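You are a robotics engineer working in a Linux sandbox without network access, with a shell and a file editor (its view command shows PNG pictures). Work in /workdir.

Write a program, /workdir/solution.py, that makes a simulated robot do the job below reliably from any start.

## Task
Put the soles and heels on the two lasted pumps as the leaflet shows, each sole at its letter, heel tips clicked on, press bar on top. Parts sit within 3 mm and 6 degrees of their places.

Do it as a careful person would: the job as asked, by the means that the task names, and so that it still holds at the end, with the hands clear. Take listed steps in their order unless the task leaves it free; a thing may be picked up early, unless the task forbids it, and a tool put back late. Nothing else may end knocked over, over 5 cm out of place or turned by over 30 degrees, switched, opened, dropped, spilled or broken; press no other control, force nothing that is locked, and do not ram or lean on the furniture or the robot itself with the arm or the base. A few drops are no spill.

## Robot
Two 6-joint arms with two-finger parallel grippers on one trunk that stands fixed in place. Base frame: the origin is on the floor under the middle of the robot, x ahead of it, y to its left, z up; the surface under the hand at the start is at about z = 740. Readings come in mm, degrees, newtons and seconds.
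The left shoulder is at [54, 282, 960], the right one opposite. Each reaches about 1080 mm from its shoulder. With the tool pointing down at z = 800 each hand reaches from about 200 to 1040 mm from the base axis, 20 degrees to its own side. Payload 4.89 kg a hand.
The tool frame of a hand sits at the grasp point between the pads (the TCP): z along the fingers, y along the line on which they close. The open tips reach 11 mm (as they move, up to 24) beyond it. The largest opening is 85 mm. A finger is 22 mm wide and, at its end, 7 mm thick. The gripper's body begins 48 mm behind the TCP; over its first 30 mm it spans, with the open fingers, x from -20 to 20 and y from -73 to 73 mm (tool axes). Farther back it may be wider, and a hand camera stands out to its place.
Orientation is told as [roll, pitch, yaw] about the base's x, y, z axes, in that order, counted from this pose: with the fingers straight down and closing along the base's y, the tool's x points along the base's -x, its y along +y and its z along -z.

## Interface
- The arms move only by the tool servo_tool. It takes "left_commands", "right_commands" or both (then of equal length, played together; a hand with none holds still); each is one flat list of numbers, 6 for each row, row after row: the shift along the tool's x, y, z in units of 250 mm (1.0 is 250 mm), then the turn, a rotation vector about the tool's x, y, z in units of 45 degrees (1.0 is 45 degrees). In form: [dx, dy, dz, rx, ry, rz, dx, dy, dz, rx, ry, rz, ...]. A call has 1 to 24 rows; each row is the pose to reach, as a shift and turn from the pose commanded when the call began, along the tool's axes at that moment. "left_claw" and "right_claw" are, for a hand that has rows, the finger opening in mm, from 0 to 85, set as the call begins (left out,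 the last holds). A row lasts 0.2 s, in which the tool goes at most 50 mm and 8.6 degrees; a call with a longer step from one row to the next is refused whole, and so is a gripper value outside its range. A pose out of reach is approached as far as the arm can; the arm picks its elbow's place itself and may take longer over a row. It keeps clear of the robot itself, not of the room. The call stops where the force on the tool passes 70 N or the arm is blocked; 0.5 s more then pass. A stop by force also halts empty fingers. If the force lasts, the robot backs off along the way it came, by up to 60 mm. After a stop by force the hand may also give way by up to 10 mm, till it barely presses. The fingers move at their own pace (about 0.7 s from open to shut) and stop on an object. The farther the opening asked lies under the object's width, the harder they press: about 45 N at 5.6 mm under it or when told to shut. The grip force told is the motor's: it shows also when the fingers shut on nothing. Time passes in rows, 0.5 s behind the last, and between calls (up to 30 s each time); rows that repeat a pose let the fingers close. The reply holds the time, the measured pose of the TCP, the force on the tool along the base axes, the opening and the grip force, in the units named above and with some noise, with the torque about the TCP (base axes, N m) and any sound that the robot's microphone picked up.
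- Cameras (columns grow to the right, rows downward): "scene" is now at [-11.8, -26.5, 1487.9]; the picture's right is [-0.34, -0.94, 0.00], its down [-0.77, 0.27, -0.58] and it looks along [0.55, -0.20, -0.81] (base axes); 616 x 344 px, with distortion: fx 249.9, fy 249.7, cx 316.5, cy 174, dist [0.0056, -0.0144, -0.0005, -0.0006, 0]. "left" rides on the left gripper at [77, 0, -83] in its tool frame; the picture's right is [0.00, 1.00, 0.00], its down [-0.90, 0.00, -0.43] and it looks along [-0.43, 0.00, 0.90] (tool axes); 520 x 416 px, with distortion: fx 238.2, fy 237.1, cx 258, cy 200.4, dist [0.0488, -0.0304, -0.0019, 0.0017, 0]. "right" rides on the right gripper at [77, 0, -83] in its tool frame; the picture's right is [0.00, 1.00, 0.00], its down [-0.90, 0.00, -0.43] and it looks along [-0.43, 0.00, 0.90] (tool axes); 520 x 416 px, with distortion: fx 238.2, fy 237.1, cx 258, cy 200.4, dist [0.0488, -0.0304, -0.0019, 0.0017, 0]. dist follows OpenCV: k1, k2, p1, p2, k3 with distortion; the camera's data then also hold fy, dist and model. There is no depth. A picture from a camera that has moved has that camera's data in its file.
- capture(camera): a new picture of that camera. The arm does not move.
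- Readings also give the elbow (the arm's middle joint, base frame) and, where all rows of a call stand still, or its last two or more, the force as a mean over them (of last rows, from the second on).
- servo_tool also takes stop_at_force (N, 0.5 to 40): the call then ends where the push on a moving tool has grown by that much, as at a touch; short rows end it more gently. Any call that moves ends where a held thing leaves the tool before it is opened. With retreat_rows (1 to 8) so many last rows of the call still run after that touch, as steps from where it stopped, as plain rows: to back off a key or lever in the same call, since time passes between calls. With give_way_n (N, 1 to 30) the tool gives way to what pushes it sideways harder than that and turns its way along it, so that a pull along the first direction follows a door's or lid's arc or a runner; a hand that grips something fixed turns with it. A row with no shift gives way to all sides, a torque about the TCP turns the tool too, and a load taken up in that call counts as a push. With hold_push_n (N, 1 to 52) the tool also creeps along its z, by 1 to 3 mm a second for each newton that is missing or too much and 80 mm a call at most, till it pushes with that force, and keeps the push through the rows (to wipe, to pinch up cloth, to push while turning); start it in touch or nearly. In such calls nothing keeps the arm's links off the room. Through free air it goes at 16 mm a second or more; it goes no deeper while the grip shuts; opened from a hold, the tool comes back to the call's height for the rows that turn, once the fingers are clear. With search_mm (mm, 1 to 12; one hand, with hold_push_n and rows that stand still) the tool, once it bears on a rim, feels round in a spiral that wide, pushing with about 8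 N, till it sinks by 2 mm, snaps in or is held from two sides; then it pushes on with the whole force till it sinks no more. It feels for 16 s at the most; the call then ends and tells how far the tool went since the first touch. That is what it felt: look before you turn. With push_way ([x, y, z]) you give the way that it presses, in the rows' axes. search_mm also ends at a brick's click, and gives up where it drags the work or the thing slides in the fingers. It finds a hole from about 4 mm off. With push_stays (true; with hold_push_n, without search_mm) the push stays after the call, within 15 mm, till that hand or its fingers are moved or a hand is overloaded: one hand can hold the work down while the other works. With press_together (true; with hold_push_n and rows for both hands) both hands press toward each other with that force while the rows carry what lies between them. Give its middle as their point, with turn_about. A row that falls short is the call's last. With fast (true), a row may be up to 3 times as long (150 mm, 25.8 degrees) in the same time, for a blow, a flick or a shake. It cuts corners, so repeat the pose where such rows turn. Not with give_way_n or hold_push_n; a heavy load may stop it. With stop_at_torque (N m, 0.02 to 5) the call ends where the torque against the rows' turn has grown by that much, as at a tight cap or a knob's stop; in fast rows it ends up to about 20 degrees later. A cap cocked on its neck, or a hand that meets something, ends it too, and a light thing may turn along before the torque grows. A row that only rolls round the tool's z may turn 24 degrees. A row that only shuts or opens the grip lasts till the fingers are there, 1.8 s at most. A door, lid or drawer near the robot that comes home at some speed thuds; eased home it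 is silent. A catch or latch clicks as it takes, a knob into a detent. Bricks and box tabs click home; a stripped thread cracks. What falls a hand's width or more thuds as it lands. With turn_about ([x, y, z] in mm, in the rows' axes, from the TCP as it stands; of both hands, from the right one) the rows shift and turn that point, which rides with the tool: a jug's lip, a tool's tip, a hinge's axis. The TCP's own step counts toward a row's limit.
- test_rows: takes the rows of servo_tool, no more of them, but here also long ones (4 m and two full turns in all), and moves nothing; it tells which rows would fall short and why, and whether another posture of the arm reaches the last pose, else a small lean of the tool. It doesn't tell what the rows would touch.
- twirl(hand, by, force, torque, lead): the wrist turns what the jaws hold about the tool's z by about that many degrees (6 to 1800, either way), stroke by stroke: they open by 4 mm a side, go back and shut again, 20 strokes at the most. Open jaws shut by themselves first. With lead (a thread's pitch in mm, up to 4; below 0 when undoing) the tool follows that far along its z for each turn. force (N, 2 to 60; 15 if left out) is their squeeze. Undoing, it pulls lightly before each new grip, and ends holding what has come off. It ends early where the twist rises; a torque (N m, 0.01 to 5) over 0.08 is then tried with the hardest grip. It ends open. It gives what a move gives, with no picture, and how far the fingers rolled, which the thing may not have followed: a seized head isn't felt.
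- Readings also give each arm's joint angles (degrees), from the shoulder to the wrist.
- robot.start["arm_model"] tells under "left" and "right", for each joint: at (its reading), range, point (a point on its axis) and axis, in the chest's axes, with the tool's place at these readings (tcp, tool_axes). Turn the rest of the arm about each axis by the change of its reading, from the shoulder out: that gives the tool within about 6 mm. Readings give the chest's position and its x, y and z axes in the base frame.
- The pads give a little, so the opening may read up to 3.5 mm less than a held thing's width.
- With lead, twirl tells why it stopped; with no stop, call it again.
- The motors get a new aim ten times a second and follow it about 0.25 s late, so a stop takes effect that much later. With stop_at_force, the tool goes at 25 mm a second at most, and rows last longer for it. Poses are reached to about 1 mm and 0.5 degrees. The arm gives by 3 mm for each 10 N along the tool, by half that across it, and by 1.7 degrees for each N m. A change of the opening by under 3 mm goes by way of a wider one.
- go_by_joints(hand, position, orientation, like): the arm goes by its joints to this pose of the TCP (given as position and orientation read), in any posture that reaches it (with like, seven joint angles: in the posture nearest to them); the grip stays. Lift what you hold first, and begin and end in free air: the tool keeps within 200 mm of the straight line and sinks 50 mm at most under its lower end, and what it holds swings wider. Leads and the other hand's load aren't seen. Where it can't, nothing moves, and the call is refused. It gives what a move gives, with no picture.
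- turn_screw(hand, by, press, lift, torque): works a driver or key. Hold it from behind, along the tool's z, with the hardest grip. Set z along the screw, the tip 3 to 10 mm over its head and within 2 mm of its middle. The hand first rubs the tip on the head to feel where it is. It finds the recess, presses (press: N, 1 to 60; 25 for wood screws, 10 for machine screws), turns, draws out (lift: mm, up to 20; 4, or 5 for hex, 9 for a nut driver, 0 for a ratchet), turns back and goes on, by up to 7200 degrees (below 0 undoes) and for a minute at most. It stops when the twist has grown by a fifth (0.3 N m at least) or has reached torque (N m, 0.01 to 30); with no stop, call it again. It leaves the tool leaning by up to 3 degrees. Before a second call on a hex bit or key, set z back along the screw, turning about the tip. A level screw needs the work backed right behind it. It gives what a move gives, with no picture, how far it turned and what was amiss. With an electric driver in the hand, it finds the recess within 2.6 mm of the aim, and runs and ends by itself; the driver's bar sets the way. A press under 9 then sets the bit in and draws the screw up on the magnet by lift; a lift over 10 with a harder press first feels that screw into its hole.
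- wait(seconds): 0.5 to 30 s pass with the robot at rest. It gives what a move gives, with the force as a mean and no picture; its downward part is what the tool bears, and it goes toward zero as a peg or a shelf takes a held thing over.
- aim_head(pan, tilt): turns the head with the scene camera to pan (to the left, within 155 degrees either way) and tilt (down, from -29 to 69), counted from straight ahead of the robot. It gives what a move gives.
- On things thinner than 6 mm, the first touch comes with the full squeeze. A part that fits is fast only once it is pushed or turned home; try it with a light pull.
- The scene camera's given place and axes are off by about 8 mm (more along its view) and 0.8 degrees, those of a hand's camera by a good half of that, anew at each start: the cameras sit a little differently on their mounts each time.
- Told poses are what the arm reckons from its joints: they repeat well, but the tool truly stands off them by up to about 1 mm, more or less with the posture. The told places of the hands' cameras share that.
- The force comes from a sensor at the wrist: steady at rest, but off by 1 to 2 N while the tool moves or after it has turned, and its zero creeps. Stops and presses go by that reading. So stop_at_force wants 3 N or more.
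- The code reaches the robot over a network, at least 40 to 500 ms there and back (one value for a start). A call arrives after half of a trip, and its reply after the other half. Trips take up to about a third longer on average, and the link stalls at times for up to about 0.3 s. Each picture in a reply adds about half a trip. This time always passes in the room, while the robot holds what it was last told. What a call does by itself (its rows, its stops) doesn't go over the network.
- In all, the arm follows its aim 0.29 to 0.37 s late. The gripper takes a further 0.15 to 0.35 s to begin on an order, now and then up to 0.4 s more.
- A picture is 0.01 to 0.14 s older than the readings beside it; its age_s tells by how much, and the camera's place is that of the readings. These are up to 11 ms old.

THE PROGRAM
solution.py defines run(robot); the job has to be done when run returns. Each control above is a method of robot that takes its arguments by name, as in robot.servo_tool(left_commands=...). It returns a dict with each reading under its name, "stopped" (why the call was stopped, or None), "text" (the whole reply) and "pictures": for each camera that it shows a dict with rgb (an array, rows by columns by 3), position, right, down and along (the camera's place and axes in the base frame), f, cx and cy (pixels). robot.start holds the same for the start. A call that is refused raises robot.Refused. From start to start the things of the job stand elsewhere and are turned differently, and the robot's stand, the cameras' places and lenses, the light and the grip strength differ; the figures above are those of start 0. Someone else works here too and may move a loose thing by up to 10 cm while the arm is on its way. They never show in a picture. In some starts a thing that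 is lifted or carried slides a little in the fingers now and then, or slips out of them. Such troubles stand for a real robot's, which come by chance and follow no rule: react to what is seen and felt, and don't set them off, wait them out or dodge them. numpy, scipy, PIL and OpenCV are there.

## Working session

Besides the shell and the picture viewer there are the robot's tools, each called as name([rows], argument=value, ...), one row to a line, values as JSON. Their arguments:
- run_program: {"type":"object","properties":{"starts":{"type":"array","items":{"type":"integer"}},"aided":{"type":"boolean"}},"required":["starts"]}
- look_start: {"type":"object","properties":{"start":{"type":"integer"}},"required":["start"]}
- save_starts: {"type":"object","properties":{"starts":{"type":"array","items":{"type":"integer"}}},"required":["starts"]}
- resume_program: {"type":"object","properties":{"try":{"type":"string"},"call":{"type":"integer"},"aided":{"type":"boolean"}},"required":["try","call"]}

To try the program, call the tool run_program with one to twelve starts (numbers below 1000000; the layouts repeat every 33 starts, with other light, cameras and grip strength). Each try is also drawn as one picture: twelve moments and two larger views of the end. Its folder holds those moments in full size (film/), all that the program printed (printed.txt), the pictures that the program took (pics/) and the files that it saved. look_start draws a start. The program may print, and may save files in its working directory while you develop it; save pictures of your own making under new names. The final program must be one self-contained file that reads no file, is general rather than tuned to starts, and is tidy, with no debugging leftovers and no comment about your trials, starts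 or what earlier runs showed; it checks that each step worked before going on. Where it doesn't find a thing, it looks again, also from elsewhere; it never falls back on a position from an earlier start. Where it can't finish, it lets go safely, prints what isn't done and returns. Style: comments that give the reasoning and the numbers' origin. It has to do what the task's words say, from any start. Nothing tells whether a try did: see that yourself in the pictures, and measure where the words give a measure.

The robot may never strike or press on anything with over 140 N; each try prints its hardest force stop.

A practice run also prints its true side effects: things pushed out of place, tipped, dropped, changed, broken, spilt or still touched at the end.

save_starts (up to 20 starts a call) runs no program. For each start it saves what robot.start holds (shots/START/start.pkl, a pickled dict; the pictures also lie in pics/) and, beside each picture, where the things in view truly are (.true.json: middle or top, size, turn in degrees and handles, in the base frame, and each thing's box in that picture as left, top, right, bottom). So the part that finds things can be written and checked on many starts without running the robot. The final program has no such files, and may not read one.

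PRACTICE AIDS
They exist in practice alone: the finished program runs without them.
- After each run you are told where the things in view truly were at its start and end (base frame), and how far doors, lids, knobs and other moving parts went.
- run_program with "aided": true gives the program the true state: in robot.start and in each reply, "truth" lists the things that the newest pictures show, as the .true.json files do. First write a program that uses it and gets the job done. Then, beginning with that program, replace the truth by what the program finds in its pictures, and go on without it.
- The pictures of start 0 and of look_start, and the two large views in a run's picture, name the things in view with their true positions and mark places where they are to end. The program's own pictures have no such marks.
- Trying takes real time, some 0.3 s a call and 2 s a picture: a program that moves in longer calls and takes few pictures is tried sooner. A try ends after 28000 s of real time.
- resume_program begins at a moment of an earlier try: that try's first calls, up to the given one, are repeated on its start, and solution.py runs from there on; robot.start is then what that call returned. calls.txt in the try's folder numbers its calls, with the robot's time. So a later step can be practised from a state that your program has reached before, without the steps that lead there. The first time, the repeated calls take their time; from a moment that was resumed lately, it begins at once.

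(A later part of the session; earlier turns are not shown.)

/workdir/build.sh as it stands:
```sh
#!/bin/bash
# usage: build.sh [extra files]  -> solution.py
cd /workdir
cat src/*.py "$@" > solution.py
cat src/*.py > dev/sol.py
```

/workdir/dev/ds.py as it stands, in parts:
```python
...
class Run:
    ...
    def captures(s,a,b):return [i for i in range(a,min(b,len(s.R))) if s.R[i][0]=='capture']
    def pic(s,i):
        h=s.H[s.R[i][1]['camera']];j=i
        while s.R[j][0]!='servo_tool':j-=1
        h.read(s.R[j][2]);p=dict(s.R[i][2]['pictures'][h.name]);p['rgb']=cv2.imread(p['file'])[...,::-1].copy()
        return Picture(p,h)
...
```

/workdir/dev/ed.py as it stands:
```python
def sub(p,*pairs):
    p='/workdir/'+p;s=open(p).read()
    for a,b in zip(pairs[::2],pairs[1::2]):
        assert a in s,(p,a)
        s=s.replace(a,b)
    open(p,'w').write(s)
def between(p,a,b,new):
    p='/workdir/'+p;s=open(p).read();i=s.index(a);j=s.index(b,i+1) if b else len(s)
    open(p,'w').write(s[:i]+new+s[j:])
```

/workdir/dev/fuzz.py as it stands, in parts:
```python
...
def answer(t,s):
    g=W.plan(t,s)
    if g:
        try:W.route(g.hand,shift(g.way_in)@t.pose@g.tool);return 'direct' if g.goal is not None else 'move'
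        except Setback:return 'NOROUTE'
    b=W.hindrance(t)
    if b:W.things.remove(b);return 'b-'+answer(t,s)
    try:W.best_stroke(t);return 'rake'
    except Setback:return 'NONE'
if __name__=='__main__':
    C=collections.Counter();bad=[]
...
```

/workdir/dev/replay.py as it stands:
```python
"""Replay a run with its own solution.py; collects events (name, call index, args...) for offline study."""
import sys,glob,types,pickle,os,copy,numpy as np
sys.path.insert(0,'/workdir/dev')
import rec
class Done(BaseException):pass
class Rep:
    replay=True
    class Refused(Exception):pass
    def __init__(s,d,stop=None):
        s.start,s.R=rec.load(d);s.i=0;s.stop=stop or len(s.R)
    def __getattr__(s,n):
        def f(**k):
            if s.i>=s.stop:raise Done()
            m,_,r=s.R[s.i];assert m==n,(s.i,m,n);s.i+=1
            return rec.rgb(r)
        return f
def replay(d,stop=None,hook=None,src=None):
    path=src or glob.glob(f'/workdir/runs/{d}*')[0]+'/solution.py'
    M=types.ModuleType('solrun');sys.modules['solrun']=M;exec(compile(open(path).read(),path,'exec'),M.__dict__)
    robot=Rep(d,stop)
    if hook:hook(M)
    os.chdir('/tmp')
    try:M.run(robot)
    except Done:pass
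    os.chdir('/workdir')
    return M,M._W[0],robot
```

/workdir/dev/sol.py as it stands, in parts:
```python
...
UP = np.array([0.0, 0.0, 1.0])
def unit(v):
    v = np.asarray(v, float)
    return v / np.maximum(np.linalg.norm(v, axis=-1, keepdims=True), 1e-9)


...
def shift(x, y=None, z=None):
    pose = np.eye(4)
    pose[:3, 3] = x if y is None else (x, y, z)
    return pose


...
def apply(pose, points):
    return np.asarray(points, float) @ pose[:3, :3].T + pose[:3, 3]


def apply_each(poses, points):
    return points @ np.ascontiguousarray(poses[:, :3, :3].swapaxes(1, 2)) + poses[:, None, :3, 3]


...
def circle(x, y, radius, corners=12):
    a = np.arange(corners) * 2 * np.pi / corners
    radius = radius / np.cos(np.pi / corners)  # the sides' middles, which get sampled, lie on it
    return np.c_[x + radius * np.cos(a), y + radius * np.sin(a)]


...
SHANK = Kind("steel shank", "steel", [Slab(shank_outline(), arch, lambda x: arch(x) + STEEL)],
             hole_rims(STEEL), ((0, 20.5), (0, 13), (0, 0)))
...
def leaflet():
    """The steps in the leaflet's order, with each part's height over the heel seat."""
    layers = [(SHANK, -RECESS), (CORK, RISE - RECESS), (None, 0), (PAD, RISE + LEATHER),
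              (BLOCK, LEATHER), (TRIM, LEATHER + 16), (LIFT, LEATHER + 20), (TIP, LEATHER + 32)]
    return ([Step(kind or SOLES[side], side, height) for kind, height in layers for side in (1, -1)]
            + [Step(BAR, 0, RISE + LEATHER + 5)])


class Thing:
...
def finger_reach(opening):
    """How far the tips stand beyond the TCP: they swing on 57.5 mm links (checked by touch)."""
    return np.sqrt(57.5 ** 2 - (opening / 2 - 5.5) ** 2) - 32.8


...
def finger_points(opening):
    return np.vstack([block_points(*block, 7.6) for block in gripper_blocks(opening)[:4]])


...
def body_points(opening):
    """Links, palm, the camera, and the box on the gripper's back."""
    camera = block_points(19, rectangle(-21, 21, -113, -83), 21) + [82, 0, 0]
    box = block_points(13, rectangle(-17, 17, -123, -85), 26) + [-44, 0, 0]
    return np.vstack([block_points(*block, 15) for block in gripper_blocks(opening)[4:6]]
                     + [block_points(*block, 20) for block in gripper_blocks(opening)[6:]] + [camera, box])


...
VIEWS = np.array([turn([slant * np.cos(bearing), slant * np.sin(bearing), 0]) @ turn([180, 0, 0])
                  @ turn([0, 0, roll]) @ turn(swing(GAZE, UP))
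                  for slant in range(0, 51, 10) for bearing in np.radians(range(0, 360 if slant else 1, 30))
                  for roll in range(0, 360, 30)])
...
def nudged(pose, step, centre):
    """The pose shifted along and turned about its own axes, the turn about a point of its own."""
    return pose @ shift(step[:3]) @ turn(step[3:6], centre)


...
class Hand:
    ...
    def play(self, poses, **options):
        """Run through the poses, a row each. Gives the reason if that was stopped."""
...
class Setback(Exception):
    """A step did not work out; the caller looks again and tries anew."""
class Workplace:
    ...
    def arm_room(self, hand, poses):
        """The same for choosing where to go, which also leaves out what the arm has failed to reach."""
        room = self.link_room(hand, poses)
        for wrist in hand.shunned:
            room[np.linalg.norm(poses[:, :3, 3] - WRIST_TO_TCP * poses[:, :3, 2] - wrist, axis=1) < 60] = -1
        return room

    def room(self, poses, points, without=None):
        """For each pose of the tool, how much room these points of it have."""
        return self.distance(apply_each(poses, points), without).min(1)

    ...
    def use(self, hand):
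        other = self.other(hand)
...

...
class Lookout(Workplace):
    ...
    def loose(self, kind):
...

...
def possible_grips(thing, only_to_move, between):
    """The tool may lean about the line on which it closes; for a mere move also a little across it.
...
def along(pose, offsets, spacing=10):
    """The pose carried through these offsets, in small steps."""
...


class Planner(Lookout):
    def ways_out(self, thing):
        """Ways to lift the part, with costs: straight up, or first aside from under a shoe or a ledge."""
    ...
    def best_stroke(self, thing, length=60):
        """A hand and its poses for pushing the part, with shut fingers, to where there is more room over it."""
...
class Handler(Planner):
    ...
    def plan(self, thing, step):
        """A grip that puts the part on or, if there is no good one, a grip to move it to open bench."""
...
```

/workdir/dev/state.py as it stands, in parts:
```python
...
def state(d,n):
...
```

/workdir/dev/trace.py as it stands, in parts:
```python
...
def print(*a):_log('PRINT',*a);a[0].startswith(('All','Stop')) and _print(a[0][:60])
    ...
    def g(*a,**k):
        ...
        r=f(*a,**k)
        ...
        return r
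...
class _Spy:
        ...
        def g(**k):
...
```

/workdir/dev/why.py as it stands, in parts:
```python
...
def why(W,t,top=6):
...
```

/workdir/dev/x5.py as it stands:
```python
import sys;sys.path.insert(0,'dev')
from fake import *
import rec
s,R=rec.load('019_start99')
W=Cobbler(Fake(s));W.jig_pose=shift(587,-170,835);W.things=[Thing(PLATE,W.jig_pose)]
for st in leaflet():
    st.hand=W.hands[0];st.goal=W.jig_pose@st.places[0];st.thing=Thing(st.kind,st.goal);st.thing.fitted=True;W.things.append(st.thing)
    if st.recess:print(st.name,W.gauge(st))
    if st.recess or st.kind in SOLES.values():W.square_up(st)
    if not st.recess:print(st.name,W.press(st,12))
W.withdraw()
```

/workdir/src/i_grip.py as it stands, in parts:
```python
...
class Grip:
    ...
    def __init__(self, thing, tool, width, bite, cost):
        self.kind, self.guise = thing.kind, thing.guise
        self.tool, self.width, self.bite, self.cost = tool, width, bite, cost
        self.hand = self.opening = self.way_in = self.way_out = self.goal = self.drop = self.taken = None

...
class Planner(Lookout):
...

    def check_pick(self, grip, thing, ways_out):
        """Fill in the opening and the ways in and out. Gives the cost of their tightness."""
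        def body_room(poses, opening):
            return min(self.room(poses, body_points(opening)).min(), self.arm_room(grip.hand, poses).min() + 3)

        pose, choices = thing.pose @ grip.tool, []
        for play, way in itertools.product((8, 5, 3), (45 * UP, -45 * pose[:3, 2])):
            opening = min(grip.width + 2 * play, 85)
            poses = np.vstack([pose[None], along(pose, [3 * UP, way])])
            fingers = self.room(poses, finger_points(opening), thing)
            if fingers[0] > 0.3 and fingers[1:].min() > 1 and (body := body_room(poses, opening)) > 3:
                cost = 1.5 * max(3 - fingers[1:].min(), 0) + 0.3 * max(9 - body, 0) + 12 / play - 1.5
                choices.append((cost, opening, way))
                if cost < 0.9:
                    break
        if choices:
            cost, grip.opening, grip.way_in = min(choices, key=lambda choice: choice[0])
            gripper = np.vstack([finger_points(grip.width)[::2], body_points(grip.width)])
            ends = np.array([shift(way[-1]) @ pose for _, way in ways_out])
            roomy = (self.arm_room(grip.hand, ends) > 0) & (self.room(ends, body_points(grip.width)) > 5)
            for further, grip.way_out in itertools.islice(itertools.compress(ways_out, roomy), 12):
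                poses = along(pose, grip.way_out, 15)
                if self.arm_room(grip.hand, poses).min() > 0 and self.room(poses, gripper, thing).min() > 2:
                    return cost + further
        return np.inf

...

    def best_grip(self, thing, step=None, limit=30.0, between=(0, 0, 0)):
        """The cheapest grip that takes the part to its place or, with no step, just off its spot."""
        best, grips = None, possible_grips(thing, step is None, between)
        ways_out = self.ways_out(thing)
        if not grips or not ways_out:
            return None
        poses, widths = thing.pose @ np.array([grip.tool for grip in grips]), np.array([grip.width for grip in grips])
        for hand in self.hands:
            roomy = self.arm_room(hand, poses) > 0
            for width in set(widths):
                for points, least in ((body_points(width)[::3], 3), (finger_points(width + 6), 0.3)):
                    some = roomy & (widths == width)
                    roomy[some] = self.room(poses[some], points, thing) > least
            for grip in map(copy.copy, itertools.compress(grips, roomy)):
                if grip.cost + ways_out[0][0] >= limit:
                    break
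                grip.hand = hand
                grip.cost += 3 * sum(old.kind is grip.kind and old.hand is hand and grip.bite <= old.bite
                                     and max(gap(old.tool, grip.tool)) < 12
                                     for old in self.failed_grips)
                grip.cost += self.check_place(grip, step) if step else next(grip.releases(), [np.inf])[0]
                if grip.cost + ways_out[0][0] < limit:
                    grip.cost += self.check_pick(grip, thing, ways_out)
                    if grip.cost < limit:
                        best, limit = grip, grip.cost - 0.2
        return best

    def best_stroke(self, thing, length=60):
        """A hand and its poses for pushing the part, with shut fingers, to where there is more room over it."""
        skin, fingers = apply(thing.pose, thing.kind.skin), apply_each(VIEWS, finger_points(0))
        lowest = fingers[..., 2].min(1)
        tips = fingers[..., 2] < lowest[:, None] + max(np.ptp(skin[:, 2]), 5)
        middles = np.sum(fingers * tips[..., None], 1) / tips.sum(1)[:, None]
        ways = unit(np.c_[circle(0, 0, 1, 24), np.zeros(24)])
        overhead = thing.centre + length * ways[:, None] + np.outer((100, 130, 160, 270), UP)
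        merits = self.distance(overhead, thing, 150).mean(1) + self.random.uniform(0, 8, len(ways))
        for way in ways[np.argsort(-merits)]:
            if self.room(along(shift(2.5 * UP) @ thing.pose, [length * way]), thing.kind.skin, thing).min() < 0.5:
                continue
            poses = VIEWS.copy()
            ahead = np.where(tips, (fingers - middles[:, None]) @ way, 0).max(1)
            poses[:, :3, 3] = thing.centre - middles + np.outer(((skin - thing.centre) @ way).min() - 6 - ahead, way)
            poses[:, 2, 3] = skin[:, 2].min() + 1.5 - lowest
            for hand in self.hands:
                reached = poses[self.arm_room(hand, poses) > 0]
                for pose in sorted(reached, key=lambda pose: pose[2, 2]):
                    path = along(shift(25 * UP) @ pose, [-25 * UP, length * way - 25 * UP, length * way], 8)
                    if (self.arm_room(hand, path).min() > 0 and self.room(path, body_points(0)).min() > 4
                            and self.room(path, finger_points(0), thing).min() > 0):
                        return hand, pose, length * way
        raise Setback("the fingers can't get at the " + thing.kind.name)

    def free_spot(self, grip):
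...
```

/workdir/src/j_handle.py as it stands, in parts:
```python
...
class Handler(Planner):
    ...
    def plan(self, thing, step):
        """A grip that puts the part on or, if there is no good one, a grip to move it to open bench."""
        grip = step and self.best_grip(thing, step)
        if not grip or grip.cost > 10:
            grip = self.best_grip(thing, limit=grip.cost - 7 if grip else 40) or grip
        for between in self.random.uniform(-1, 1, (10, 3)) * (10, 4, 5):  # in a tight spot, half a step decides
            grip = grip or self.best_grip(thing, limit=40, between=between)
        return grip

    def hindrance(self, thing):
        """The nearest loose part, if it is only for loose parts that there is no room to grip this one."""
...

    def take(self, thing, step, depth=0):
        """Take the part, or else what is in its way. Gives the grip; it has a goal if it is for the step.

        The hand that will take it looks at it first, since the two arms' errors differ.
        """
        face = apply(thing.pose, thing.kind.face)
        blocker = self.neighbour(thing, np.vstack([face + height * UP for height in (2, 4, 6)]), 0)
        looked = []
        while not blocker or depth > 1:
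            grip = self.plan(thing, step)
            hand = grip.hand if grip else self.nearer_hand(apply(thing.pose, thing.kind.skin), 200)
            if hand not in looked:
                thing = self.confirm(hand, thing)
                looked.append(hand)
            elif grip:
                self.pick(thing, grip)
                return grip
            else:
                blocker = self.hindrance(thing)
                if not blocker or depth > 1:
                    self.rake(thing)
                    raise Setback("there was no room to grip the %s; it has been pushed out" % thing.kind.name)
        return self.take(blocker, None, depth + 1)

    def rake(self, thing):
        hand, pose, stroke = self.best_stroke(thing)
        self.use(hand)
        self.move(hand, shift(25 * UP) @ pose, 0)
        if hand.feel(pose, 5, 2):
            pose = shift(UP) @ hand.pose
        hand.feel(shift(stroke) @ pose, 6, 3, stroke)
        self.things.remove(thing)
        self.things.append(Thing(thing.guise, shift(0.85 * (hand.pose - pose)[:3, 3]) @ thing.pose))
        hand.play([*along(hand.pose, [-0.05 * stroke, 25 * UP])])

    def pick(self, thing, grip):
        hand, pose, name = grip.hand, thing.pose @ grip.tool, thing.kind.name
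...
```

```bash
cd /workdir && for r in 021_start122 022_start155 023_start167 023_start186; do echo $r; awk '/STEP steel shank on pump L/,/STEP cork filler on pump L/' runs/$r/log.txt | grep -E "close|pick|PRINT|RAKE|LAY" | cut -c1-200 | head -14; done; cat dev/why.py dev/state.py
```

```text
021_start122
56  close r steel shank 0.93(459 222 752)h-81 t22 true(0.2 0.1 0.3)y-0 t21
56  pick r c4.3 tip(10.0 0.0 -3.5) z(0.00 0.00 -1.00) x(-1.0 0.0 0.0) w14/30 drop 7.0 out(0 0 8)
97  close r steel shank 0.95(749 -312 752)h3 t22 true(-0.5 0.6 -0.3)y-0 t21
97  RAKE
103 PRINT steel shank on pump R: there was no room to grip the steel shank; it has been pushed out
109  close r steel shank 0.93(799 -309 753)h6 t22 true(-0.7 -0.1 -1.2)y0 t21
109  pick r c12.9 tip(-0.9 -1.9 3.1) z(0.77 0.14 -0.63) x(-0.6 0.2 -0.7) w14/24 drop None out(47 -113 18)
118  LAY_DOWN
128  close r steel shank 0.95(462 -180 753)h79 t21 true(0.1 0.1 -1.2)y0 t21
128  pick r c4.3 tip(10.0 0.0 -3.5) z(0.00 0.00 -1.00) x(-1.0 0.0 0.0) w14/30 drop 7.0 out(0 0 8)
022_start155
55  close r steel shank 0.89(458 222 753)h-81 t21 true(0.9 0.3 -0.7)y-0 t21
55  pick r c4.3 tip(10.0 0.0 -3.5) z(0.00 0.00 -1.00) x(-1.0 0.0 0.0) w14/30 drop 7.0 out(0 0 8)
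95  close r steel shank 0.89(749 -311 753)h3 t21 true(-0.0 -0.1 -0.8)y0 t21
95  RAKE
101 PRINT steel shank on pump R: there was no room to grip the steel shank; it has been pushed out
106  close r steel shank 0.96(798 -309 751)h7 t21 true(-0.4 -0.4 0.9)y0 t21
106  pick r c13.2 tip(-0.9 -1.9 3.1) z(0.77 0.14 -0.63) x(-0.6 0.2 -0.7) w14/24 drop None out(47 -113 18)
114  LAY_DOWN
124  close r steel shank 0.93(461 -180 752)h81 t21 true(0.2 0.0 -0.1)y0 t21
124  pick r c4.3 tip(10.0 0.0 -3.5) z(0.00 0.00 -1.00) x(-1.0 0.0 0.0) w14/30 drop 7.0 out(0 0 8)
023_start167
57  close r steel shank 0.95(588 -268 753)h5 t21 
57  pick r c6.0 tip(-3.7 0.0 -1.6) z(0.17 0.00 -0.98) x(-1.0 0.0 -0.2) w14/30 drop 7.0 out(0 0 8)
97  close r steel shank 0.97(509 -452 752)h87 t21 
97  pick r c7.1 tip(1.5 0.0 2.0) z(0.50 0.00 -0.87) x(0.9 0.0 0.5) w14/30 drop 7.0 out(0 0 8)
023_start186
56  close r steel shank 0.92(550 -279 762)h-112 t21 
56  pick r c12.5 tip(65.4 0.0 15.6) z(-0.24 0.00 -0.97) x(-1.0 0.0 0.2) w14/30 drop 6.0 out(-14 14 8)
99  close r steel shank 0.95(489 -678 751)h-173 t21 
99  pick r c8.5 tip(0.3 -1.2 -3.1) z(0.34 0.38 -0.86) x(-0.9 0.1 -0.3) w14/30 drop None out(0 0 8)
108 PRINT steel shank on pump R: the fingers did not close on the steel shank as they should
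113  close r steel shank 0.92(491 -686 747)h177 t92 
113  pick r c9.4 tip(28.0 0.4 1.0) z(-0.02 0.91 0.41) x(-1.0 0.0 -0.0) w2/18 drop None out(19 8 8)
120 PRINT steel shank on pump R: the steel shank slipped out
134  close r steel shank 0.93(492 -688 746)h173 t92 
134  pick r c11.5 tip(57.9 -4.6 6.8) z(0.20 0.86 0.47) x(-0.9 0.3 -0.2) w2/18 drop None out(19 8 8)
141  LAY_DOWN
152  close r steel shank 0.95(426 -386 753)h139 t21 
152  pick r c4.8 tip(14.3 0.0 -1.6) z(0.17 0.00 -0.98) x(-1.0 0.0 -0.2) w14/30 drop 7.0 out(0 0 8)
"""why(W, thing): per-filter survival of the move-only grips"""
import sys;sys.path.insert(0,'dev')
from state import *
import sol,time
from sol import *
np.set_printoptions(precision=1,suppress=True,linewidth=170)
def why(W,t,top=6):
    grips=possible_grips(t,True,(0,0,0));ways=W.ways_out(t)
    print(t.kind.name,t.centre,'grips',len(grips),'ways',len(ways),[(round(c,1),w[1]) for c,w in ways[:3]])
    poses=t.pose@np.array([g.tool for g in grips])
    body=np.array([W.room(p[None],body_points(g.width)[::3],t)[0] for p,g in zip(poses,grips)])
    fing=np.array([W.room(p[None],finger_points(g.width+6),t)[0] for p,g in zip(poses,grips)])
    for h in W.hands:
        arm=W.arm_room(h,poses)
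        ok=(arm>0)&(body>3)&(fing>0.3)
        print(h.name,'arm',(arm>0).sum(),'body',(body>3).sum(),'fing',(fing>.3).sum(),'b&f',((body>3)&(fing>.3)).sum(),'all',ok.sum())
        sc=np.minimum(np.minimum(arm/3,body-3),(fing-.3)*2)
        for i in np.argsort(-sc)[:top]:
            g=copy.copy(grips[i]);g.hand=h
            balls,roll,lee=h.posture(poses[i]);b=W.distance(balls,reach=90)-h.BALL_RADII-10
            print('  c%.1f w%.0f bite%.1f'%(g.cost,g.width,g.bite),'z',poses[i][:3,2]*10,'y',poses[i][:3,1]*10,'arm %.0f body %.1f fing %.1f'%(arm[i],body[i],fing[i]),'lee %.0f'%lee,b.round(),'pick %.1f'%W.check_pick(g,t,ways) if ways else '')
if __name__=='__main__':
    W=state('022_start137',462);print([(t.kind.name,t.low,t.high) for t in W.things if t.kind.name=='clutter' and t.centre[1]<-400]);why(W,W.loose(TRIM)[0])
    W=state('022_start148',211);print([(t.kind.name,t.low,t.high) for t in W.things if t.kind.name=='clutter' and abs(t.centre[1]+150)<150]);why(W,W.loose(SOLES[1])[0])
"""state(run, call): the Workplace of a run at that call, rebuilt with the current sources (cached)."""
from replay import *
def state(d,n):
    fn=f'/workdir/dev/st_{d}_{n}.pkl'
    if not os.path.exists(fn):
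        def hook(M):
            M._print=lambda *a:None
            if hasattr(M,'_lower'):M.Cobbler.lower=M._lower
        M,W,rb=replay(d,n,hook)
        th=[(t.kind.name,t.pose,t.fitted,t.kind.guises.index(t.guise),(t.kind.body.outline,t.kind.body.high[2]) if t.kind.name=='clutter' else [s for s,b in M.BOARDS.items() if b is t.kind]) for t in W.things]
        pickle.dump((W.jig_pose,th,[(h.mount_error,h.offset,h.greens,h.pose,h.opening,h.grip and (h.grip.kind.name,h.grip.tool,h.grip.width,h.grip.goal)) for h in W.hands]),open(fn,'wb'))
    import sol
    jig,th,H=pickle.load(open(fn,'rb'));W=sol.Cobbler(Rep(d));W.jig_pose=jig
    K={k.name:k for k in [*sol.STOCK,sol.PLATE]}
    for name,pose,fitted,g,x in th:
        k=sol.Kind('clutter',None,[sol.Slab(x[0],0,x[1])],spacing=20) if name=='clutter' else sol.BOARDS[x[0]] if name=='parts board' else K[name].guises[g]
        t=sol.Thing(k,pose);t.fitted=fitted;W.things.append(t)
    for h,v in zip(W.hands,H):
        h.mount_error,h.offset,h.greens,h.pose,h.opening,g=v
        if g:h.grip=sol.Grip(sol.Thing(K[g[0]],jig),g[1],g[2],5,0);h.grip.goal=g[3];h.grip.hand=h
    return W
```

```bash
cd /workdir && cat dev/viz.py dev/rec.py; python3 - <<'EOF'
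import sys;sys.path.insert(0,'dev')
from ds import *
r=Run('025_start221');I=r.captures(92,101)
ims=[r.pic(i).rgb for i in I]
cv2.imwrite('dev/a.png',np.hstack(ims[:3])[...,::-1])
EOF
```

```text
import cv2,numpy as np
from sol import *
def overlay(pic,items,scale=3,box=None,gain=1.0,reach=None,size=None):
    """items: list of (edges,pose,colour)"""
    pts=[(pic.project(apply(T,e[:,0])),c) for e,T,c in items]
    if box is None:
        a=np.vstack([p for p,_ in pts]);box=np.r_[a.min(0)-12,a.max(0)+12]
    box=np.array(box,float)
    if size:
        c=(box[:2]+box[2:])/2;scale=min(size[0]/(box[2]-box[0]),size[1]/(box[3]-box[1]));box=np.r_[c-np.array(size)/scale/2,c+np.array(size)/scale/2]
    M=np.array([[scale,0,-box[0]*scale],[0,scale,-box[1]*scale]])
    im=cv2.warpAffine(np.ascontiguousarray(pic.rgb[...,::-1]),M,size or (int((box[2]-box[0])*scale),int((box[3]-box[1])*scale)),flags=cv2.INTER_CUBIC)
    im=np.clip(im*float(gain),0,255).astype(np.uint8)
    for (e,T,c),(p,_) in zip(items,pts):
        if reach:
            f=pic.find_edges(e,T,reach);p=pic.project(apply(T,f[0]))
        for q in (p-box[:2])*scale:
            if np.abs(q).max()<5000:cv2.circle(im,(int(q[0]*16),int(q[1]*16)),14,c,-1,cv2.LINE_AA,4)
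    return im
def sheet(ims,cols,name='a.png'):
    h=max(i.shape[0] for i in ims);w=max(i.shape[1] for i in ims);rows=-(-len(ims)//cols)
    out=np.zeros((rows*h,cols*w,3),np.uint8)
    for k,i in enumerate(ims):out[k//cols*h:k//cols*h+i.shape[0],k%cols*w:k%cols*w+i.shape[1]]=i
    cv2.imwrite('/workdir/dev/'+name,out)
def label(im,text,y=14,c=(255,255,255)):
    cv2.putText(im,text,(3,y),0,0.45,(0,0,0),3,cv2.LINE_AA);cv2.putText(im,text,(3,y),0,0.45,c,1,cv2.LINE_AA);return im
import sys,pickle,glob,os,numpy as np,cv2
from PIL import Image
def load(d):
    d=glob.glob(f'/workdir/runs/{d}*')[0]
    s,R=pickle.load(open(f'{d}/rec.pkl','rb'))
    files=sorted((f for f in glob.glob(d+'/pics/*.png') if not os.path.basename(f).startswith('000')),key=lambda f:int(os.path.basename(f).split('_')[0]))
    for n,k,r in R:
        for c,p in (r.get('pictures') or {}).items():
            p['file']=files.pop(0) if files else None
    return s,R
def rgb(r):
    for p in (r.get('pictures') or {}).values():
        if p.get('rgb') is None:p['rgb']=np.array(Image.open(p['file']).convert('RGB'))
    return r
def img(R,i):return list(rgb(R[i][2])['pictures'].values())[0]['rgb']
if __name__=='__main__':
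    s,R=load(sys.argv[1])
    for i in range(int(sys.argv[2]),min(int(sys.argv[3]),len(R))):
        n,k,r=R[i]
        print(i+1,n,{a:(len(b)//6,np.round(np.array(b[-6:])*([250]*3+[45]*3),1).tolist()) if 'commands' in a else b for a,b in k.items()})
        if len(sys.argv)>4:print('   ',' | '.join(l for l in r['text'].split('\n') if not l.startswith(('left_','chest','head','truth','t:'))if sys.argv[4]=='r')or' | '.join(l for l in r['text'].split('\n') if not l.startswith(('right_','chest','head','truth','t:'))))
```

View /workdir/dev/a.png

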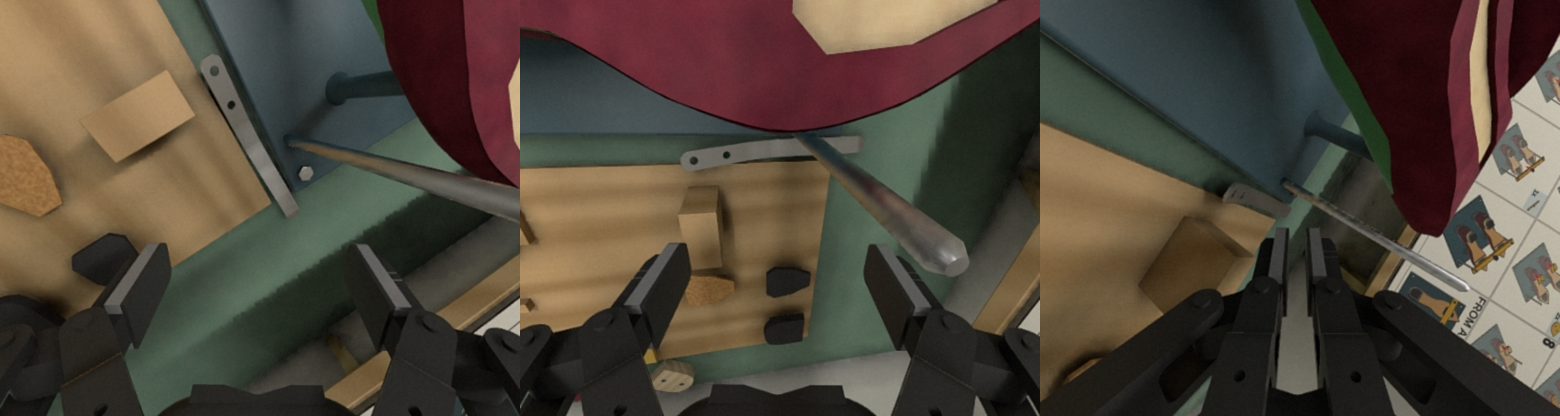

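```bash
cd /workdir && cat > dev/z8.py <<'EOF'
import sys;sys.path.insert(0,'dev')
from why import *
r=np.random.default_rng(1)
for d,n in (('025_start221',98),('022_start155',96)):
    W=state(d,n);t=W.loose(SHANK)[0];s=leaflet()[1]
    for k in range(int(sys.argv[1])):
        t2=Thing(SHANK,nudged(t.pose,r.normal(size=6)*[.6,.6,.7,1,.7,.4]*(k>0),SHANK.centre));W.things.remove(t);W.things.append(t2)
        t0=time.time();g=W.plan(t2,s) if len(sys.argv)>2 else None
        try:h,p,w=W.best_stroke(t2);a=(h.name,p[:3,2]*10,w)
        except Setback:a='NONE'
        print(d,t2.centre,'low %.1f'%apply(t2.pose,SHANK.skin)[:,2].min(),'%.0fs'%(time.time()-t0),g and (round(g.cost,1),round(g.width),g.bite),a,flush=True)
        W.things.remove(t2);W.things.append(t)
EOF
export OMP_NUM_THREADS=1; timeout 570 python3 dev/z8.py 8 1
```

```text
025_start221 [ 748.3 -310.7  752.6] low 739.7 14s None ('right', array([ 5.6,  0.8, -8.2]), array([60.,  0.,  0.]))
025_start221 [ 748.1 -310.3  752.9] low 740.0 13s None NONE
025_start221 [ 747.8 -310.8  752.4] low 739.4 14s None ('right', array([ 5.6,  0.8, -8.2]), array([60.,  0.,  0.]))
025_start221 [ 747.9 -310.8  752.7] low 739.8 11s None ('right', array([ 5.6,  0.8, -8.2]), array([60.,  0.,  0.]))
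025_start221 [ 746.8 -311.9  753. ] low 740.1 10s None NONE
025_start221 [ 749.4 -311.3  751.9] low 738.7 9s None ('right', array([ 5.6,  0.8, -8.2]), array([60.,  0.,  0.]))
025_start221 [ 748.1 -311.7  752.8] low 739.9 11s None NONE
025_start221 [ 748.3 -311.2  752.5] low 739.6 9s None ('right', array([ 5.6,  0.8, -8.2]), array([60.,  0.,  0.]))
022_start155 [ 749.  -310.9  752.8] low 739.9 12s None ('right', array([ 5.6,  0.8, -8.2]), array([60.,  0.,  0.]))
022_start155 [ 749.8 -311.5  753.2] low 740.3 12s None NONE
022_start155 [ 748.8 -310.7  752.2] low 739.2 14s None ('right', array([ 5.6,  0.8, -8.2]), array([60.,  0.,  0.]))
022_start155 [ 748.7 -310.4  751.7] low 738.7 13s None NONE
022_start155 [ 748.6 -310.5  753.2] low 740.2 11s (np.float64(9.3), 14, 5.5) NONE
022_start155 [ 749.2 -311.2  753.3] low 740.4 12s (np.float64(12.4), 14, 4.4) ('right', array([ 5.6,  0.8, -8.2]), array([60.,  0.,  0.]))
022_start155 [ 749.4 -310.5  752.2] low 739.3 8s (np.float64(12.8), 14, 4.4) NONE
022_start155 [ 749.5 -310.7  752.6] low 739.6 8s (np.float64(13.5), 14, 4.4) NONE
```

```bash
cd /workdir && cat > dev/z9.py <<'EOF'
import sys;sys.path.insert(0,'dev')
from why import *
def stroke(self, thing, length=60):
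        skin, fingers = apply(thing.pose, thing.kind.skin), apply_each(VIEWS, finger_points(0))
        lowest = fingers[..., 2].min(1)
        tips = fingers[..., 2] < lowest[:, None] + max(np.ptp(skin[:, 2]), 5)
        middles = np.sum(fingers * tips[..., None], 1) / tips.sum(1)[:, None]
        ways = unit(np.c_[circle(0, 0, 1, 24), np.zeros(24)])
        for way in ways:
            r=self.room(along(shift(2.5 * UP) @ thing.pose, [length * way]), thing.kind.skin, thing).min()
            if r<-2.5:continue
            poses = VIEWS.copy()
            ahead = np.where(tips, (fingers - middles[:, None]) @ way, 0).max(1)
            poses[:, :3, 3] = thing.centre - middles + np.outer(((skin - thing.centre) @ way).min() - 6 - ahead, way)
            poses[:, 2, 3] = skin[:, 2].min() + 1.5 - lowest
            out=[]
            for hand in self.hands:
                for pose in poses[self.arm_room(hand, poses) > 0]:
                    path = along(shift(25 * UP) @ pose, [-25 * UP, length * way - 25 * UP, length * way], 8)
                    out.append((self.arm_room(hand, path).min(),self.room(path, body_points(0)).min()-4,self.room(path, finger_points(0), thing).min()))
            out=np.array(out);print('  ',way*10,'part %.1f'%r,out[np.argsort(-out.min(1))[:3]].round(1).tolist())
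r=np.random.default_rng(1)
for d,n in (('025_start221',98),):
    W=state(d,n);t=W.loose(SHANK)[0];s=leaflet()[1]
    why(W,t,5)
    for k in range(5):
        t2=Thing(SHANK,nudged(t.pose,r.normal(size=6)*[.6,.6,.7,1,.7,.4]*(k>0),SHANK.centre));W.things.remove(t);W.things.append(t2)
        print(k)
        if k in(0,1,4):stroke(W,t2)
        W.things.remove(t2);W.things.append(t)
EOF
export OMP_NUM_THREADS=1; timeout 570 python3 dev/z9.py
```

```text
steel shank [ 748.3 -310.7  752.6] grips 6800 ways 81 [(0.0, array([0., 0., 8.])), (0.0, array([ 0.,  0., 18.])), (0.0, array([ 0.,  0., 45.]))]
right arm 884 body 652 fing 366 b&f 38 all 14
  c4.9 w14 bite7.0 z [ 6.2  0.3 -7.8] y [-0.5 10.   0. ] arm 8 body 3.8 fing 1.0 lee 164 [129. 154.  95.  95.  68.  45.   8.] pick inf
  c4.7 w14 bite5.5 z [ 6.2  0.3 -7.8] y [-0.5 10.   0. ] arm 9 body 3.8 fing 1.0 lee 164 [129. 154.  96.  96.  69.  46.   9.] pick inf
  c6.8 w14 bite4.4 z [ 6.2  0.3 -7.8] y [-0.5 10.   0. ] arm 10 body 3.7 fing 1.0 lee 164 [129. 154.  97.  97.  70.  47.  10.] pick inf
  c8.9 w14 bite3.3 z [ 6.2  0.3 -7.8] y [-0.5 10.   0. ] arm 11 body 3.7 fing 1.0 lee 164 [129. 154.  98.  98.  70.  48.  11.] pick inf
  c10.6 w14 bite2.4 z [ 6.2  0.3 -7.8] y [-0.5 10.   0. ] arm 11 body 3.7 fing 1.0 lee 164 [129. 154.  99.  99.  71.  49.  11.] pick inf
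left arm 68 body 652 fing 366 b&f 38 all 20
  c6.8 w14 bite4.4 z [ 6.2  0.3 -7.8] y [-0.5 10.   0. ] arm 2 body 3.7 fing 1.0 lee 27 [246. 200.   2.  47.  70.  47.  10.] pick inf
  c6.8 w14 bite4.4 z [ 6.2  0.3 -7.8] y [  0.5 -10.   -0. ] arm 2 body 3.7 fing 1.0 lee 27 [246. 200.   2.  47.  70.  47.  10.] pick inf
  c8.9 w14 bite3.3 z [ 6.2  0.3 -7.8] y [-0.5 10.   0. ] arm 3 body 3.7 fing 1.0 lee 26 [246. 201.   3.  47.  70.  48.  11.] pick inf
  c8.9 w14 bite3.3 z [ 6.2  0.3 -7.8] y [  0.5 -10.   -0. ] arm 3 body 3.7 fing 1.0 lee 26 [246. 201.   3.  47.  70.  48.  11.] pick inf
  c10.6 w14 bite2.4 z [ 6.2  0.3 -7.8] y [-0.5 10.   0. ] arm 3 body 3.7 fing 1.0 lee 26 [246. 202.   3.  47.  71.  49.  11.] pick inf
0
   [10.  0.  0.] part 1.6 [[5.4, 1.5, 0.1], [11.8, -1.8, -1.2], [-2.0, 1.5, 0.1]]
   [-10.   0.   0.] part 2.2 [[2.0, -8.0, 1.2], [4.0, -14.0, 0.0], [12.5, -15.3, 1.1]]
1
   [10.  0.  0.] part 2.0 [[5.3, 1.6, -0.5], [11.6, -1.5, -0.9], [-1.6, 1.6, -0.5]]
   [-10.   0.   0.] part 2.5 [[2.2, -8.3, 1.5], [3.4, -13.8, -0.5], [12.7, -14.9, 1.4]]
2
3
4
   [10.  0.  0.] part 0.5 [[6.9, 0.1, 0.0], [-2.1, 0.1, 0.0], [10.8, -2.5, 0.2]]
   [-10.   0.   0.] part 1.1 [[3.5, -8.5, 1.6], [6.2, -13.5, 1.3], [12.8, -13.7, 0.8]]
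```

```bash
cd /workdir && cat > dev/z9.py <<'EOF'
import sys;sys.path.insert(0,'dev')
from why import *
W=state('025_start221',98);t=W.loose(SHANK)[0];h=W.right
grips=possible_grips(t,True,(0,0,0));ways=W.ways_out(t)
poses=t.pose@np.array([g.tool for g in grips]);arm=W.arm_room(h,poses)
for g,p,a in zip(grips,poses,arm):
    if a>0 and W.room(p[None],body_points(g.width)[::3],t)[0]>3 and W.room(p[None],finger_points(g.width+6),t)[0]>.3:
        print('c%.1f'%g.cost,g.bite,p[:3,2]*10,p[:3,0]*10,apply(g.tool,UP*finger_reach(14)))
        for way in(45*UP,-45*p[:3,2]):
            P=np.vstack([p[None],along(p,[3*UP,way])]);o=g.width+6
            print('    f',W.room(P,finger_points(o),t),'b',W.room(P,body_points(o)),'a',W.arm_room(h,P).min().round())
EOF
export OMP_NUM_THREADS=1; timeout 570 python3 dev/z9.py | head -42
```

```text
c3.9 5.5 [ 4.8  0.2 -8.8] [-8.8 -0.4 -4.8] [-0.9  0.   4.9]
    f [ 1.   1.   1.   1.5  1.5  7.6 12. ] b [ 1.3  3.1  5.7  8.2  9.6 11.9 12.3] a 17.0
    f [ 1.   1.   1.1  1.1  1.2  6.9 10.8] b [ 1.3  3.1  6.6  9.8 13.2 16.9 20.6] a 17.0
c4.1 7 [ 4.8  0.2 -8.8] [-8.8 -0.4 -4.8] [-0.9  0.   3.4]
    f [ 0.6  1.   1.   1.2  1.5  6.8 10.9] b [ 1.3  2.4  5.8  7.5  9.7 12.2 12.4] a 16.0
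    f [ 0.6  1.   1.   1.1  1.2  5.8 10.2] b [ 1.3  2.4  6.7  9.4 13.1 16.3 20.2] a 16.0
c4.7 5.5 [ 6.2  0.3 -7.8] [-7.8 -0.4 -6.3] [-2.5  0.   6. ]
    f [ 1.   1.   1.   1.1  1.5  7.6 12. ] b [ 2.4  2.4  2.7  9.  11.2 15.  17.7] a 9.0
    f [ 1.   1.   1.   1.1  1.4  7.4 12.3] b [ 2.4  2.4  1.9  6.2  7.7 11.2 13.9] a 9.0
c4.9 7 [ 6.2  0.3 -7.8] [-7.8 -0.4 -6.3] [-2.5  0.   4.5]
    f [ 1.   1.   1.   1.   1.5  6.4 10.9] b [ 2.3  2.3  2.4  8.5 10.4 14.8 17.5] a 8.0
    f [ 1.   1.   1.   1.1  1.1  7.1 11.7] b [ 2.3  2.3  1.8  4.9  7.3 10.1 13.3] a 8.0
c5.5 5.5 [ 7.5  0.4 -6.6] [-6.6 -0.3 -7.5] [-4.2  0.   6.8]
    f [ 0.8  1.   1.   1.1  1.5  7.1 11.9] b [ 1.2  1.2  1.2  1.2  6.6 10.2 15.5] a 0.0
    f [ 0.8  1.   1.   1.2  3.2  8.9 14.9] b [1.2 1.2 0.5 0.2 0.7 3.2 7.2] a 0.0
c6.0 4.4 [ 4.8  0.2 -8.8] [-8.8 -0.4 -4.8] [-0.9  0.   6. ]
    f [ 1.   1.   1.   1.5  1.6  7.8 12.8] b [ 1.6  3.1  5.6  8.7  9.5 11.7 12.3] a 18.0
    f [ 1.   1.   1.   1.1  1.2  7.2 11.4] b [ 1.6  3.1  6.6 10.2 13.3 17.4 20.8] a 18.0
c6.8 4.4 [ 6.2  0.3 -7.8] [-7.8 -0.4 -6.3] [-2.5  0.   7.1]
    f [ 1.   1.   1.   1.2  1.5  7.8 12.8] b [ 2.4  2.4  3.2  9.  11.8 15.2 17.9] a 10.0
    f [ 1.   1.   1.   1.1  2.1  7.8 12.9] b [ 2.4  2.4  2.2  7.2  8.2 12.1 14.4] a 10.0
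c7.6 4.4 [ 7.5  0.4 -6.6] [-6.6 -0.3 -7.5] [-4.2  0.   7.9]
    f [ 1.   1.   1.   1.1  1.5  7.8 12.8] b [ 1.2  1.2  1.3  1.3  7.6 10.8 15.8] a 1.0
    f [ 1.   1.   1.   1.2  4.1  9.  15.3] b [1.2 1.2 0.5 0.3 0.6 4.  7.2] a 1.0
c8.1 3.3 [ 4.8  0.2 -8.8] [-8.8 -0.4 -4.8] [-0.9  0.   7.1]
    f [ 1.   1.   1.1  1.5  2.2  8.1 13.6] b [ 2.1  3.5  5.5  9.2  9.4 11.5 12.4] a 19.0
    f [ 1.   1.   1.   1.2  1.7  7.4 12. ] b [ 2.1  3.5  6.5 10.6 13.5 17.8 21.2] a 19.0
c8.9 3.3 [ 6.2  0.3 -7.8] [-7.8 -0.4 -6.3] [-2.5  0.   8.2]
    f [ 1.   1.   1.   1.2  1.9  8.1 13.6] b [ 2.4  2.4  3.9  9.  12.4 15.5 18. ] a 11.0
    f [ 1.   1.   1.   1.2  2.9  8.3 13.5] b [ 2.4  2.4  2.6  8.   8.8 13.  14.9] a 11.0
c9.7 3.3 [ 7.5  0.4 -6.6] [-6.6 -0.3 -7.5] [-4.2  0.   9. ]
    f [ 1.   1.   1.   1.2  1.6  8.1 13.6] b [ 1.3  1.3  1.3  1.3  8.1 11.5 16.2] a 1.0
    f [ 1.   1.   1.   1.2  4.2  9.1 15.5] b [1.3 1.3 0.6 0.3 0.6 4.9 7.2] a 1.0
c9.8 2.4 [ 4.8  0.2 -8.8] [-8.8 -0.4 -4.8] [-0.9  0.   8. ]
    f [ 1.   1.   1.1  1.5  2.9  8.5 14.4] b [ 2.7  3.8  5.4  9.1  9.4 11.4 12.5] a 19.0
    f [ 1.   1.   1.   1.1  2.2  7.7 12.6] b [ 2.7  3.8  6.5 11.  13.7 18.1 21.5] a 19.0
c10.6 2.4 [ 6.2  0.3 -7.8] [-7.8 -0.4 -6.3] [-2.5  0.   9.1]
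    f [ 1.   1.   1.   1.2  2.6  8.5 14.3] b [ 2.5  2.5  4.6  9.1 12.9 15.8 17.8] a 11.0
    f [ 1.   1.   1.   1.2  2.7  8.3 13.9] b [ 2.5  2.5  3.2  8.   9.3 13.6 15.4] a 11.0
c11.4 2.4 [ 7.5  0.4 -6.6] [-6.6 -0.3 -7.5] [-4.2  0.   9.9]
    f [ 1.   1.   1.   1.2  2.1  8.5 14.3] b [ 1.3  1.3  1.3  1.8  8.2 12.1 16.5] a 2.0
    f [ 1.   1.   1.   1.2  4.   9.  15.6] b [1.3 1.3 0.6 0.3 0.7 5.7 7.4] a 2.0
```

```bash
cd /workdir && cat > /tmp/e.py <<'EOF'
import sys;sys.path.insert(0,'/workdir/dev')
from ed import *
sub('src/i_grip.py',
'''    def check_pick(self, grip, thing, ways_out):
        """Fill in the opening and the ways in and out. Gives the cost of their tightness."""
''','''    def check_pick(self, grip, thing, ways_out, care):
        """Fill in the opening and the ways in and out. Gives the cost of their tightness."""
''',
'''            if fingers[0] > 0.3 and fingers[1:].min() > 1 and (body := body_room(poses, opening)) > 3:
''','''            if fingers[0] > 0.3 * care and fingers[1:].min() > care and (body := body_room(poses, opening)) > 3 * care:
''',
'''self.room(poses, gripper, thing).min() > 2:''','''self.room(poses, gripper, thing).min() > 2 * care:''',
'''    def best_grip(self, thing, step=None, limit=30.0, between=(0, 0, 0)):
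        """The cheapest grip that takes the part to its place or, with no step, just off its spot."""
''','''    def best_grip(self, thing, step=None, limit=30.0, between=(0, 0, 0), care=1.0):
        """The cheapest grip that takes the part to its place or, with no step, just off its spot.

        `care` scales the margins, which are 1 mm for the fingers and 3 mm for the gripper's body.
        """
''',
'''self.room(poses[some], points, thing) > least
''','''self.room(poses[some], points, thing) > least * care
''',
'''self.check_pick(grip, thing, ways_out)''','''self.check_pick(grip, thing, ways_out, care)''',
'''                    if (self.arm_room(hand, path).min() > 0 and self.room(path, body_points(0)).min() > 4
                            and self.room(path, finger_points(0), thing).min() > 0):
''','''                    if (self.arm_room(hand, path).min() > 0 and self.room(path, body_points(0)).min() > 3
                            and self.room(path, finger_points(0), thing).min() > -1):  # they feel their way
''')
sub('src/j_handle.py',
'''        for between in self.random.uniform(-1, 1, (10, 3)) * (10, 4, 5):  # in a tight spot, half a step decides
            grip = grip or self.best_grip(thing, limit=40, between=between)
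''','''        for care in np.repeat((1, 0.5, 0), 4):  # in a tight spot, half a step or a millimetre decides
            grip = grip or self.best_grip(thing, None, 40, self.random.uniform(-1, 1, 3) * (10, 4, 5), care)
''')
sub('dev/why.py','W.check_pick(g,t,ways)','W.check_pick(g,t,ways,1)')
EOF
python3 /tmp/e.py && ./build.sh dev/trace.py && export OMP_NUM_THREADS=1; timeout 570 python3 dev/z8.py 8 1
```

```text
025_start221 [ 748.3 -310.7  752.6] low 739.7 11s (np.float64(11.9), 14, 5.5) ('right', array([ 5.6,  0.8, -8.2]), array([60.,  0.,  0.]))
025_start221 [ 748.1 -310.3  752.9] low 740.0 9s (np.float64(11.9), 14, 5.5) ('right', array([ 5.6,  0.8, -8.2]), array([60.,  0.,  0.]))
025_start221 [ 747.8 -310.8  752.4] low 739.4 8s (np.float64(11.9), 14, 5.5) ('right', array([ 5.6,  0.8, -8.2]), array([60.,  0.,  0.]))
025_start221 [ 747.9 -310.8  752.7] low 739.8 6s (np.float64(16.7), 14, 3.3) ('right', array([ 5.6,  0.8, -8.2]), array([60.,  0.,  0.]))
025_start221 [ 746.8 -311.9  753. ] low 740.1 14s (np.float64(17.1), 14, 4.4) ('right', array([ 5.6,  0.8, -8.2]), array([60.,  0.,  0.]))
025_start221 [ 749.4 -311.3  751.9] low 738.7 5s (np.float64(13.5), 14, 4.4) ('right', array([ 5.6,  0.8, -8.2]), array([60.,  0.,  0.]))
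025_start221 [ 748.1 -311.7  752.8] low 739.9 9s (np.float64(13.2), 14, 5.5) ('right', array([ 5.6,  0.8, -8.2]), array([60.,  0.,  0.]))
025_start221 [ 748.3 -311.2  752.5] low 739.6 12s (np.float64(15.8), 14, 4.4) ('right', array([ 5.6,  0.8, -8.2]), array([60.,  0.,  0.]))
022_start155 [ 749.  -310.9  752.8] low 739.9 7s (np.float64(17.3), 14, 2.4) ('right', array([ 5.6,  0.8, -8.2]), array([60.,  0.,  0.]))
022_start155 [ 749.8 -311.5  753.2] low 740.3 10s (np.float64(13.3), 14, 5.5) ('right', array([ 5.6,  0.8, -8.2]), array([60.,  0.,  0.]))
022_start155 [ 748.8 -310.7  752.2] low 739.2 7s (np.float64(14.2), 14, 4.4) ('right', array([ 5.6,  0.8, -8.2]), array([60.,  0.,  0.]))
022_start155 [ 748.7 -310.4  751.7] low 738.7 8s (np.float64(14.5), 14, 4.4) ('right', array([ 5.6,  0.8, -8.2]), array([60.,  0.,  0.]))
022_start155 [ 748.6 -310.5  753.2] low 740.2 5s (np.float64(15.8), 14, 3.3) ('right', array([ 5.6,  0.8, -8.2]), array([60.,  0.,  0.]))
022_start155 [ 749.2 -311.2  753.3] low 740.4 3s (np.float64(15.9), 14, 2.4) ('right', array([ 5.6,  0.8, -8.2]), array([60.,  0.,  0.]))
022_start155 [ 749.4 -310.5  752.2] low 739.3 7s (np.float64(16.9), 14, 3.3) ('right', array([ 5.6,  0.8, -8.2]), array([60.,  0.,  0.]))
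022_start155 [ 749.5 -310.7  752.6] low 739.6 7s (np.float64(11.8), 14, 5.5) ('right', array([ 5.6,  0.8, -8.2]), array([60.,  0.,  0.]))
```

```bash
cd /workdir && cat > /tmp/e.py <<'EOF'
import sys;sys.path.insert(0,'/workdir/dev')
from ed import *
sub('src/i_grip.py',
'''        self.kind, self.guise = thing.kind, thing.guise
''','''        self.kind, self.guise, self.spot = thing.kind, thing.guise, thing.centre
''')
sub('src/j_handle.py',
'''            elif grip:
                self.pick(thing, grip)
                return grip
            else:
                blocker = self.hindrance(thing)
                if not blocker or depth > 1:
                    self.rake(thing)
                    raise Setback("there was no room to grip the %s; it has been pushed out" % thing.kind.name)
        return self.take(blocker, None, depth + 1)

    def rake(self, thing):
        hand, pose, stroke = self.best_stroke(thing)
        self.use(hand)
''','''            elif grip:
                if sum(np.linalg.norm(old.spot - thing.centre) < 15 for old in self.failed_grips) > 3:
                    self.rake(thing)
                self.pick(thing, grip)
                return grip
            else:
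                blocker = self.hindrance(thing)
                if not blocker or depth > 1:
                    self.rake(thing)
                    raise Setback("the fingers can't get at the " + thing.kind.name)
        return self.take(blocker, None, depth + 1)

    def rake(self, thing):
        """Push a part away from a spot where it can't be gripped, if there is a way to, and begin anew."""
        hand, pose, stroke = self.best_stroke(thing)
        if not hand:
            return
        self.use(hand)
''',
'''        hand.play([*along(hand.pose, [-0.05 * stroke, 25 * UP])])
''','''        hand.play([*along(hand.pose, [-0.05 * stroke, 25 * UP])])
        raise Setback("the %s couldn't be gripped where it lay, and has been pushed out" % thing.kind.name)
''')
sub('src/i_grip.py',
'''        raise Setback("the fingers can't get at the " + thing.kind.name)
''','''        return None, None, None
''')
sub('dev/fuzz.py','''    try:W.best_stroke(t);return 'rake'
    except Setback:return 'NONE'
''','''    return 'rake' if W.best_stroke(t)[0] else 'NONE'
''')
EOF
python3 /tmp/e.py && ./build.sh dev/trace.py && export OMP_NUM_THREADS=1; timeout 200 python3 dev/x5.py | tail -1; timeout 300 python3 dev/fuzz.py 5 30 fallen; grep -E "STEP|close|around|PRINT|survey" runs/025_start204/log.txt | awk '$1>=335 && $1<=450' | cut -c1-200;  grep -E "close|around|PRINT" runs/025_start207/log.txt | awk '$1>=480 && $1<=510' | cut -c1-200
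```

```text
press bar -2.0
NOROUTE 160 cork filler on pump R [147. -98. -86.] -3
Counter({'direct': 26, 'move': 3, 'NOROUTE': 1})
341 PRINT grip pad on pump R: the right hand did not get there: stopped in row 11 (right hand): the held thing left the tool; the commanded pose is now the measured one
356 around 
384 survey jig plate 1.00(662 -271 744)h-0 t0 | parts board 0.76(633 8 742)h0 t0 | parts board 0.70(643 -556 743)h-0 t0 | heel block 0.97(473 134 752)h104 t12 | heel lift 0.97(560 171 745)h-83 t0 | he
396 around 
402  close r None 
410 around 
410 PRINT grip pad on pump R: the grip pad is not where it was seen
435 survey jig plate 1.00(662 -271 744)h-0 t0 | parts board 0.69(633 7 743)h-0 t0 | parts board 0.76(642 -556 743)h0 t0 | heel lift 0.97(560 170 746)h-84 t0 | heel tip 0.95(759 90 757)h0 t0 | heel tri
447 around grip pad 0.93(731 -341 877)h40 t1
494  close l None 
500 around heel trim 0.89(598 142 757)h1 t3
500 PRINT heel trim on pump L: the heel trim is not where it was seen
506  close r heel trim 0.95(598 143 757)h0 t1 
```

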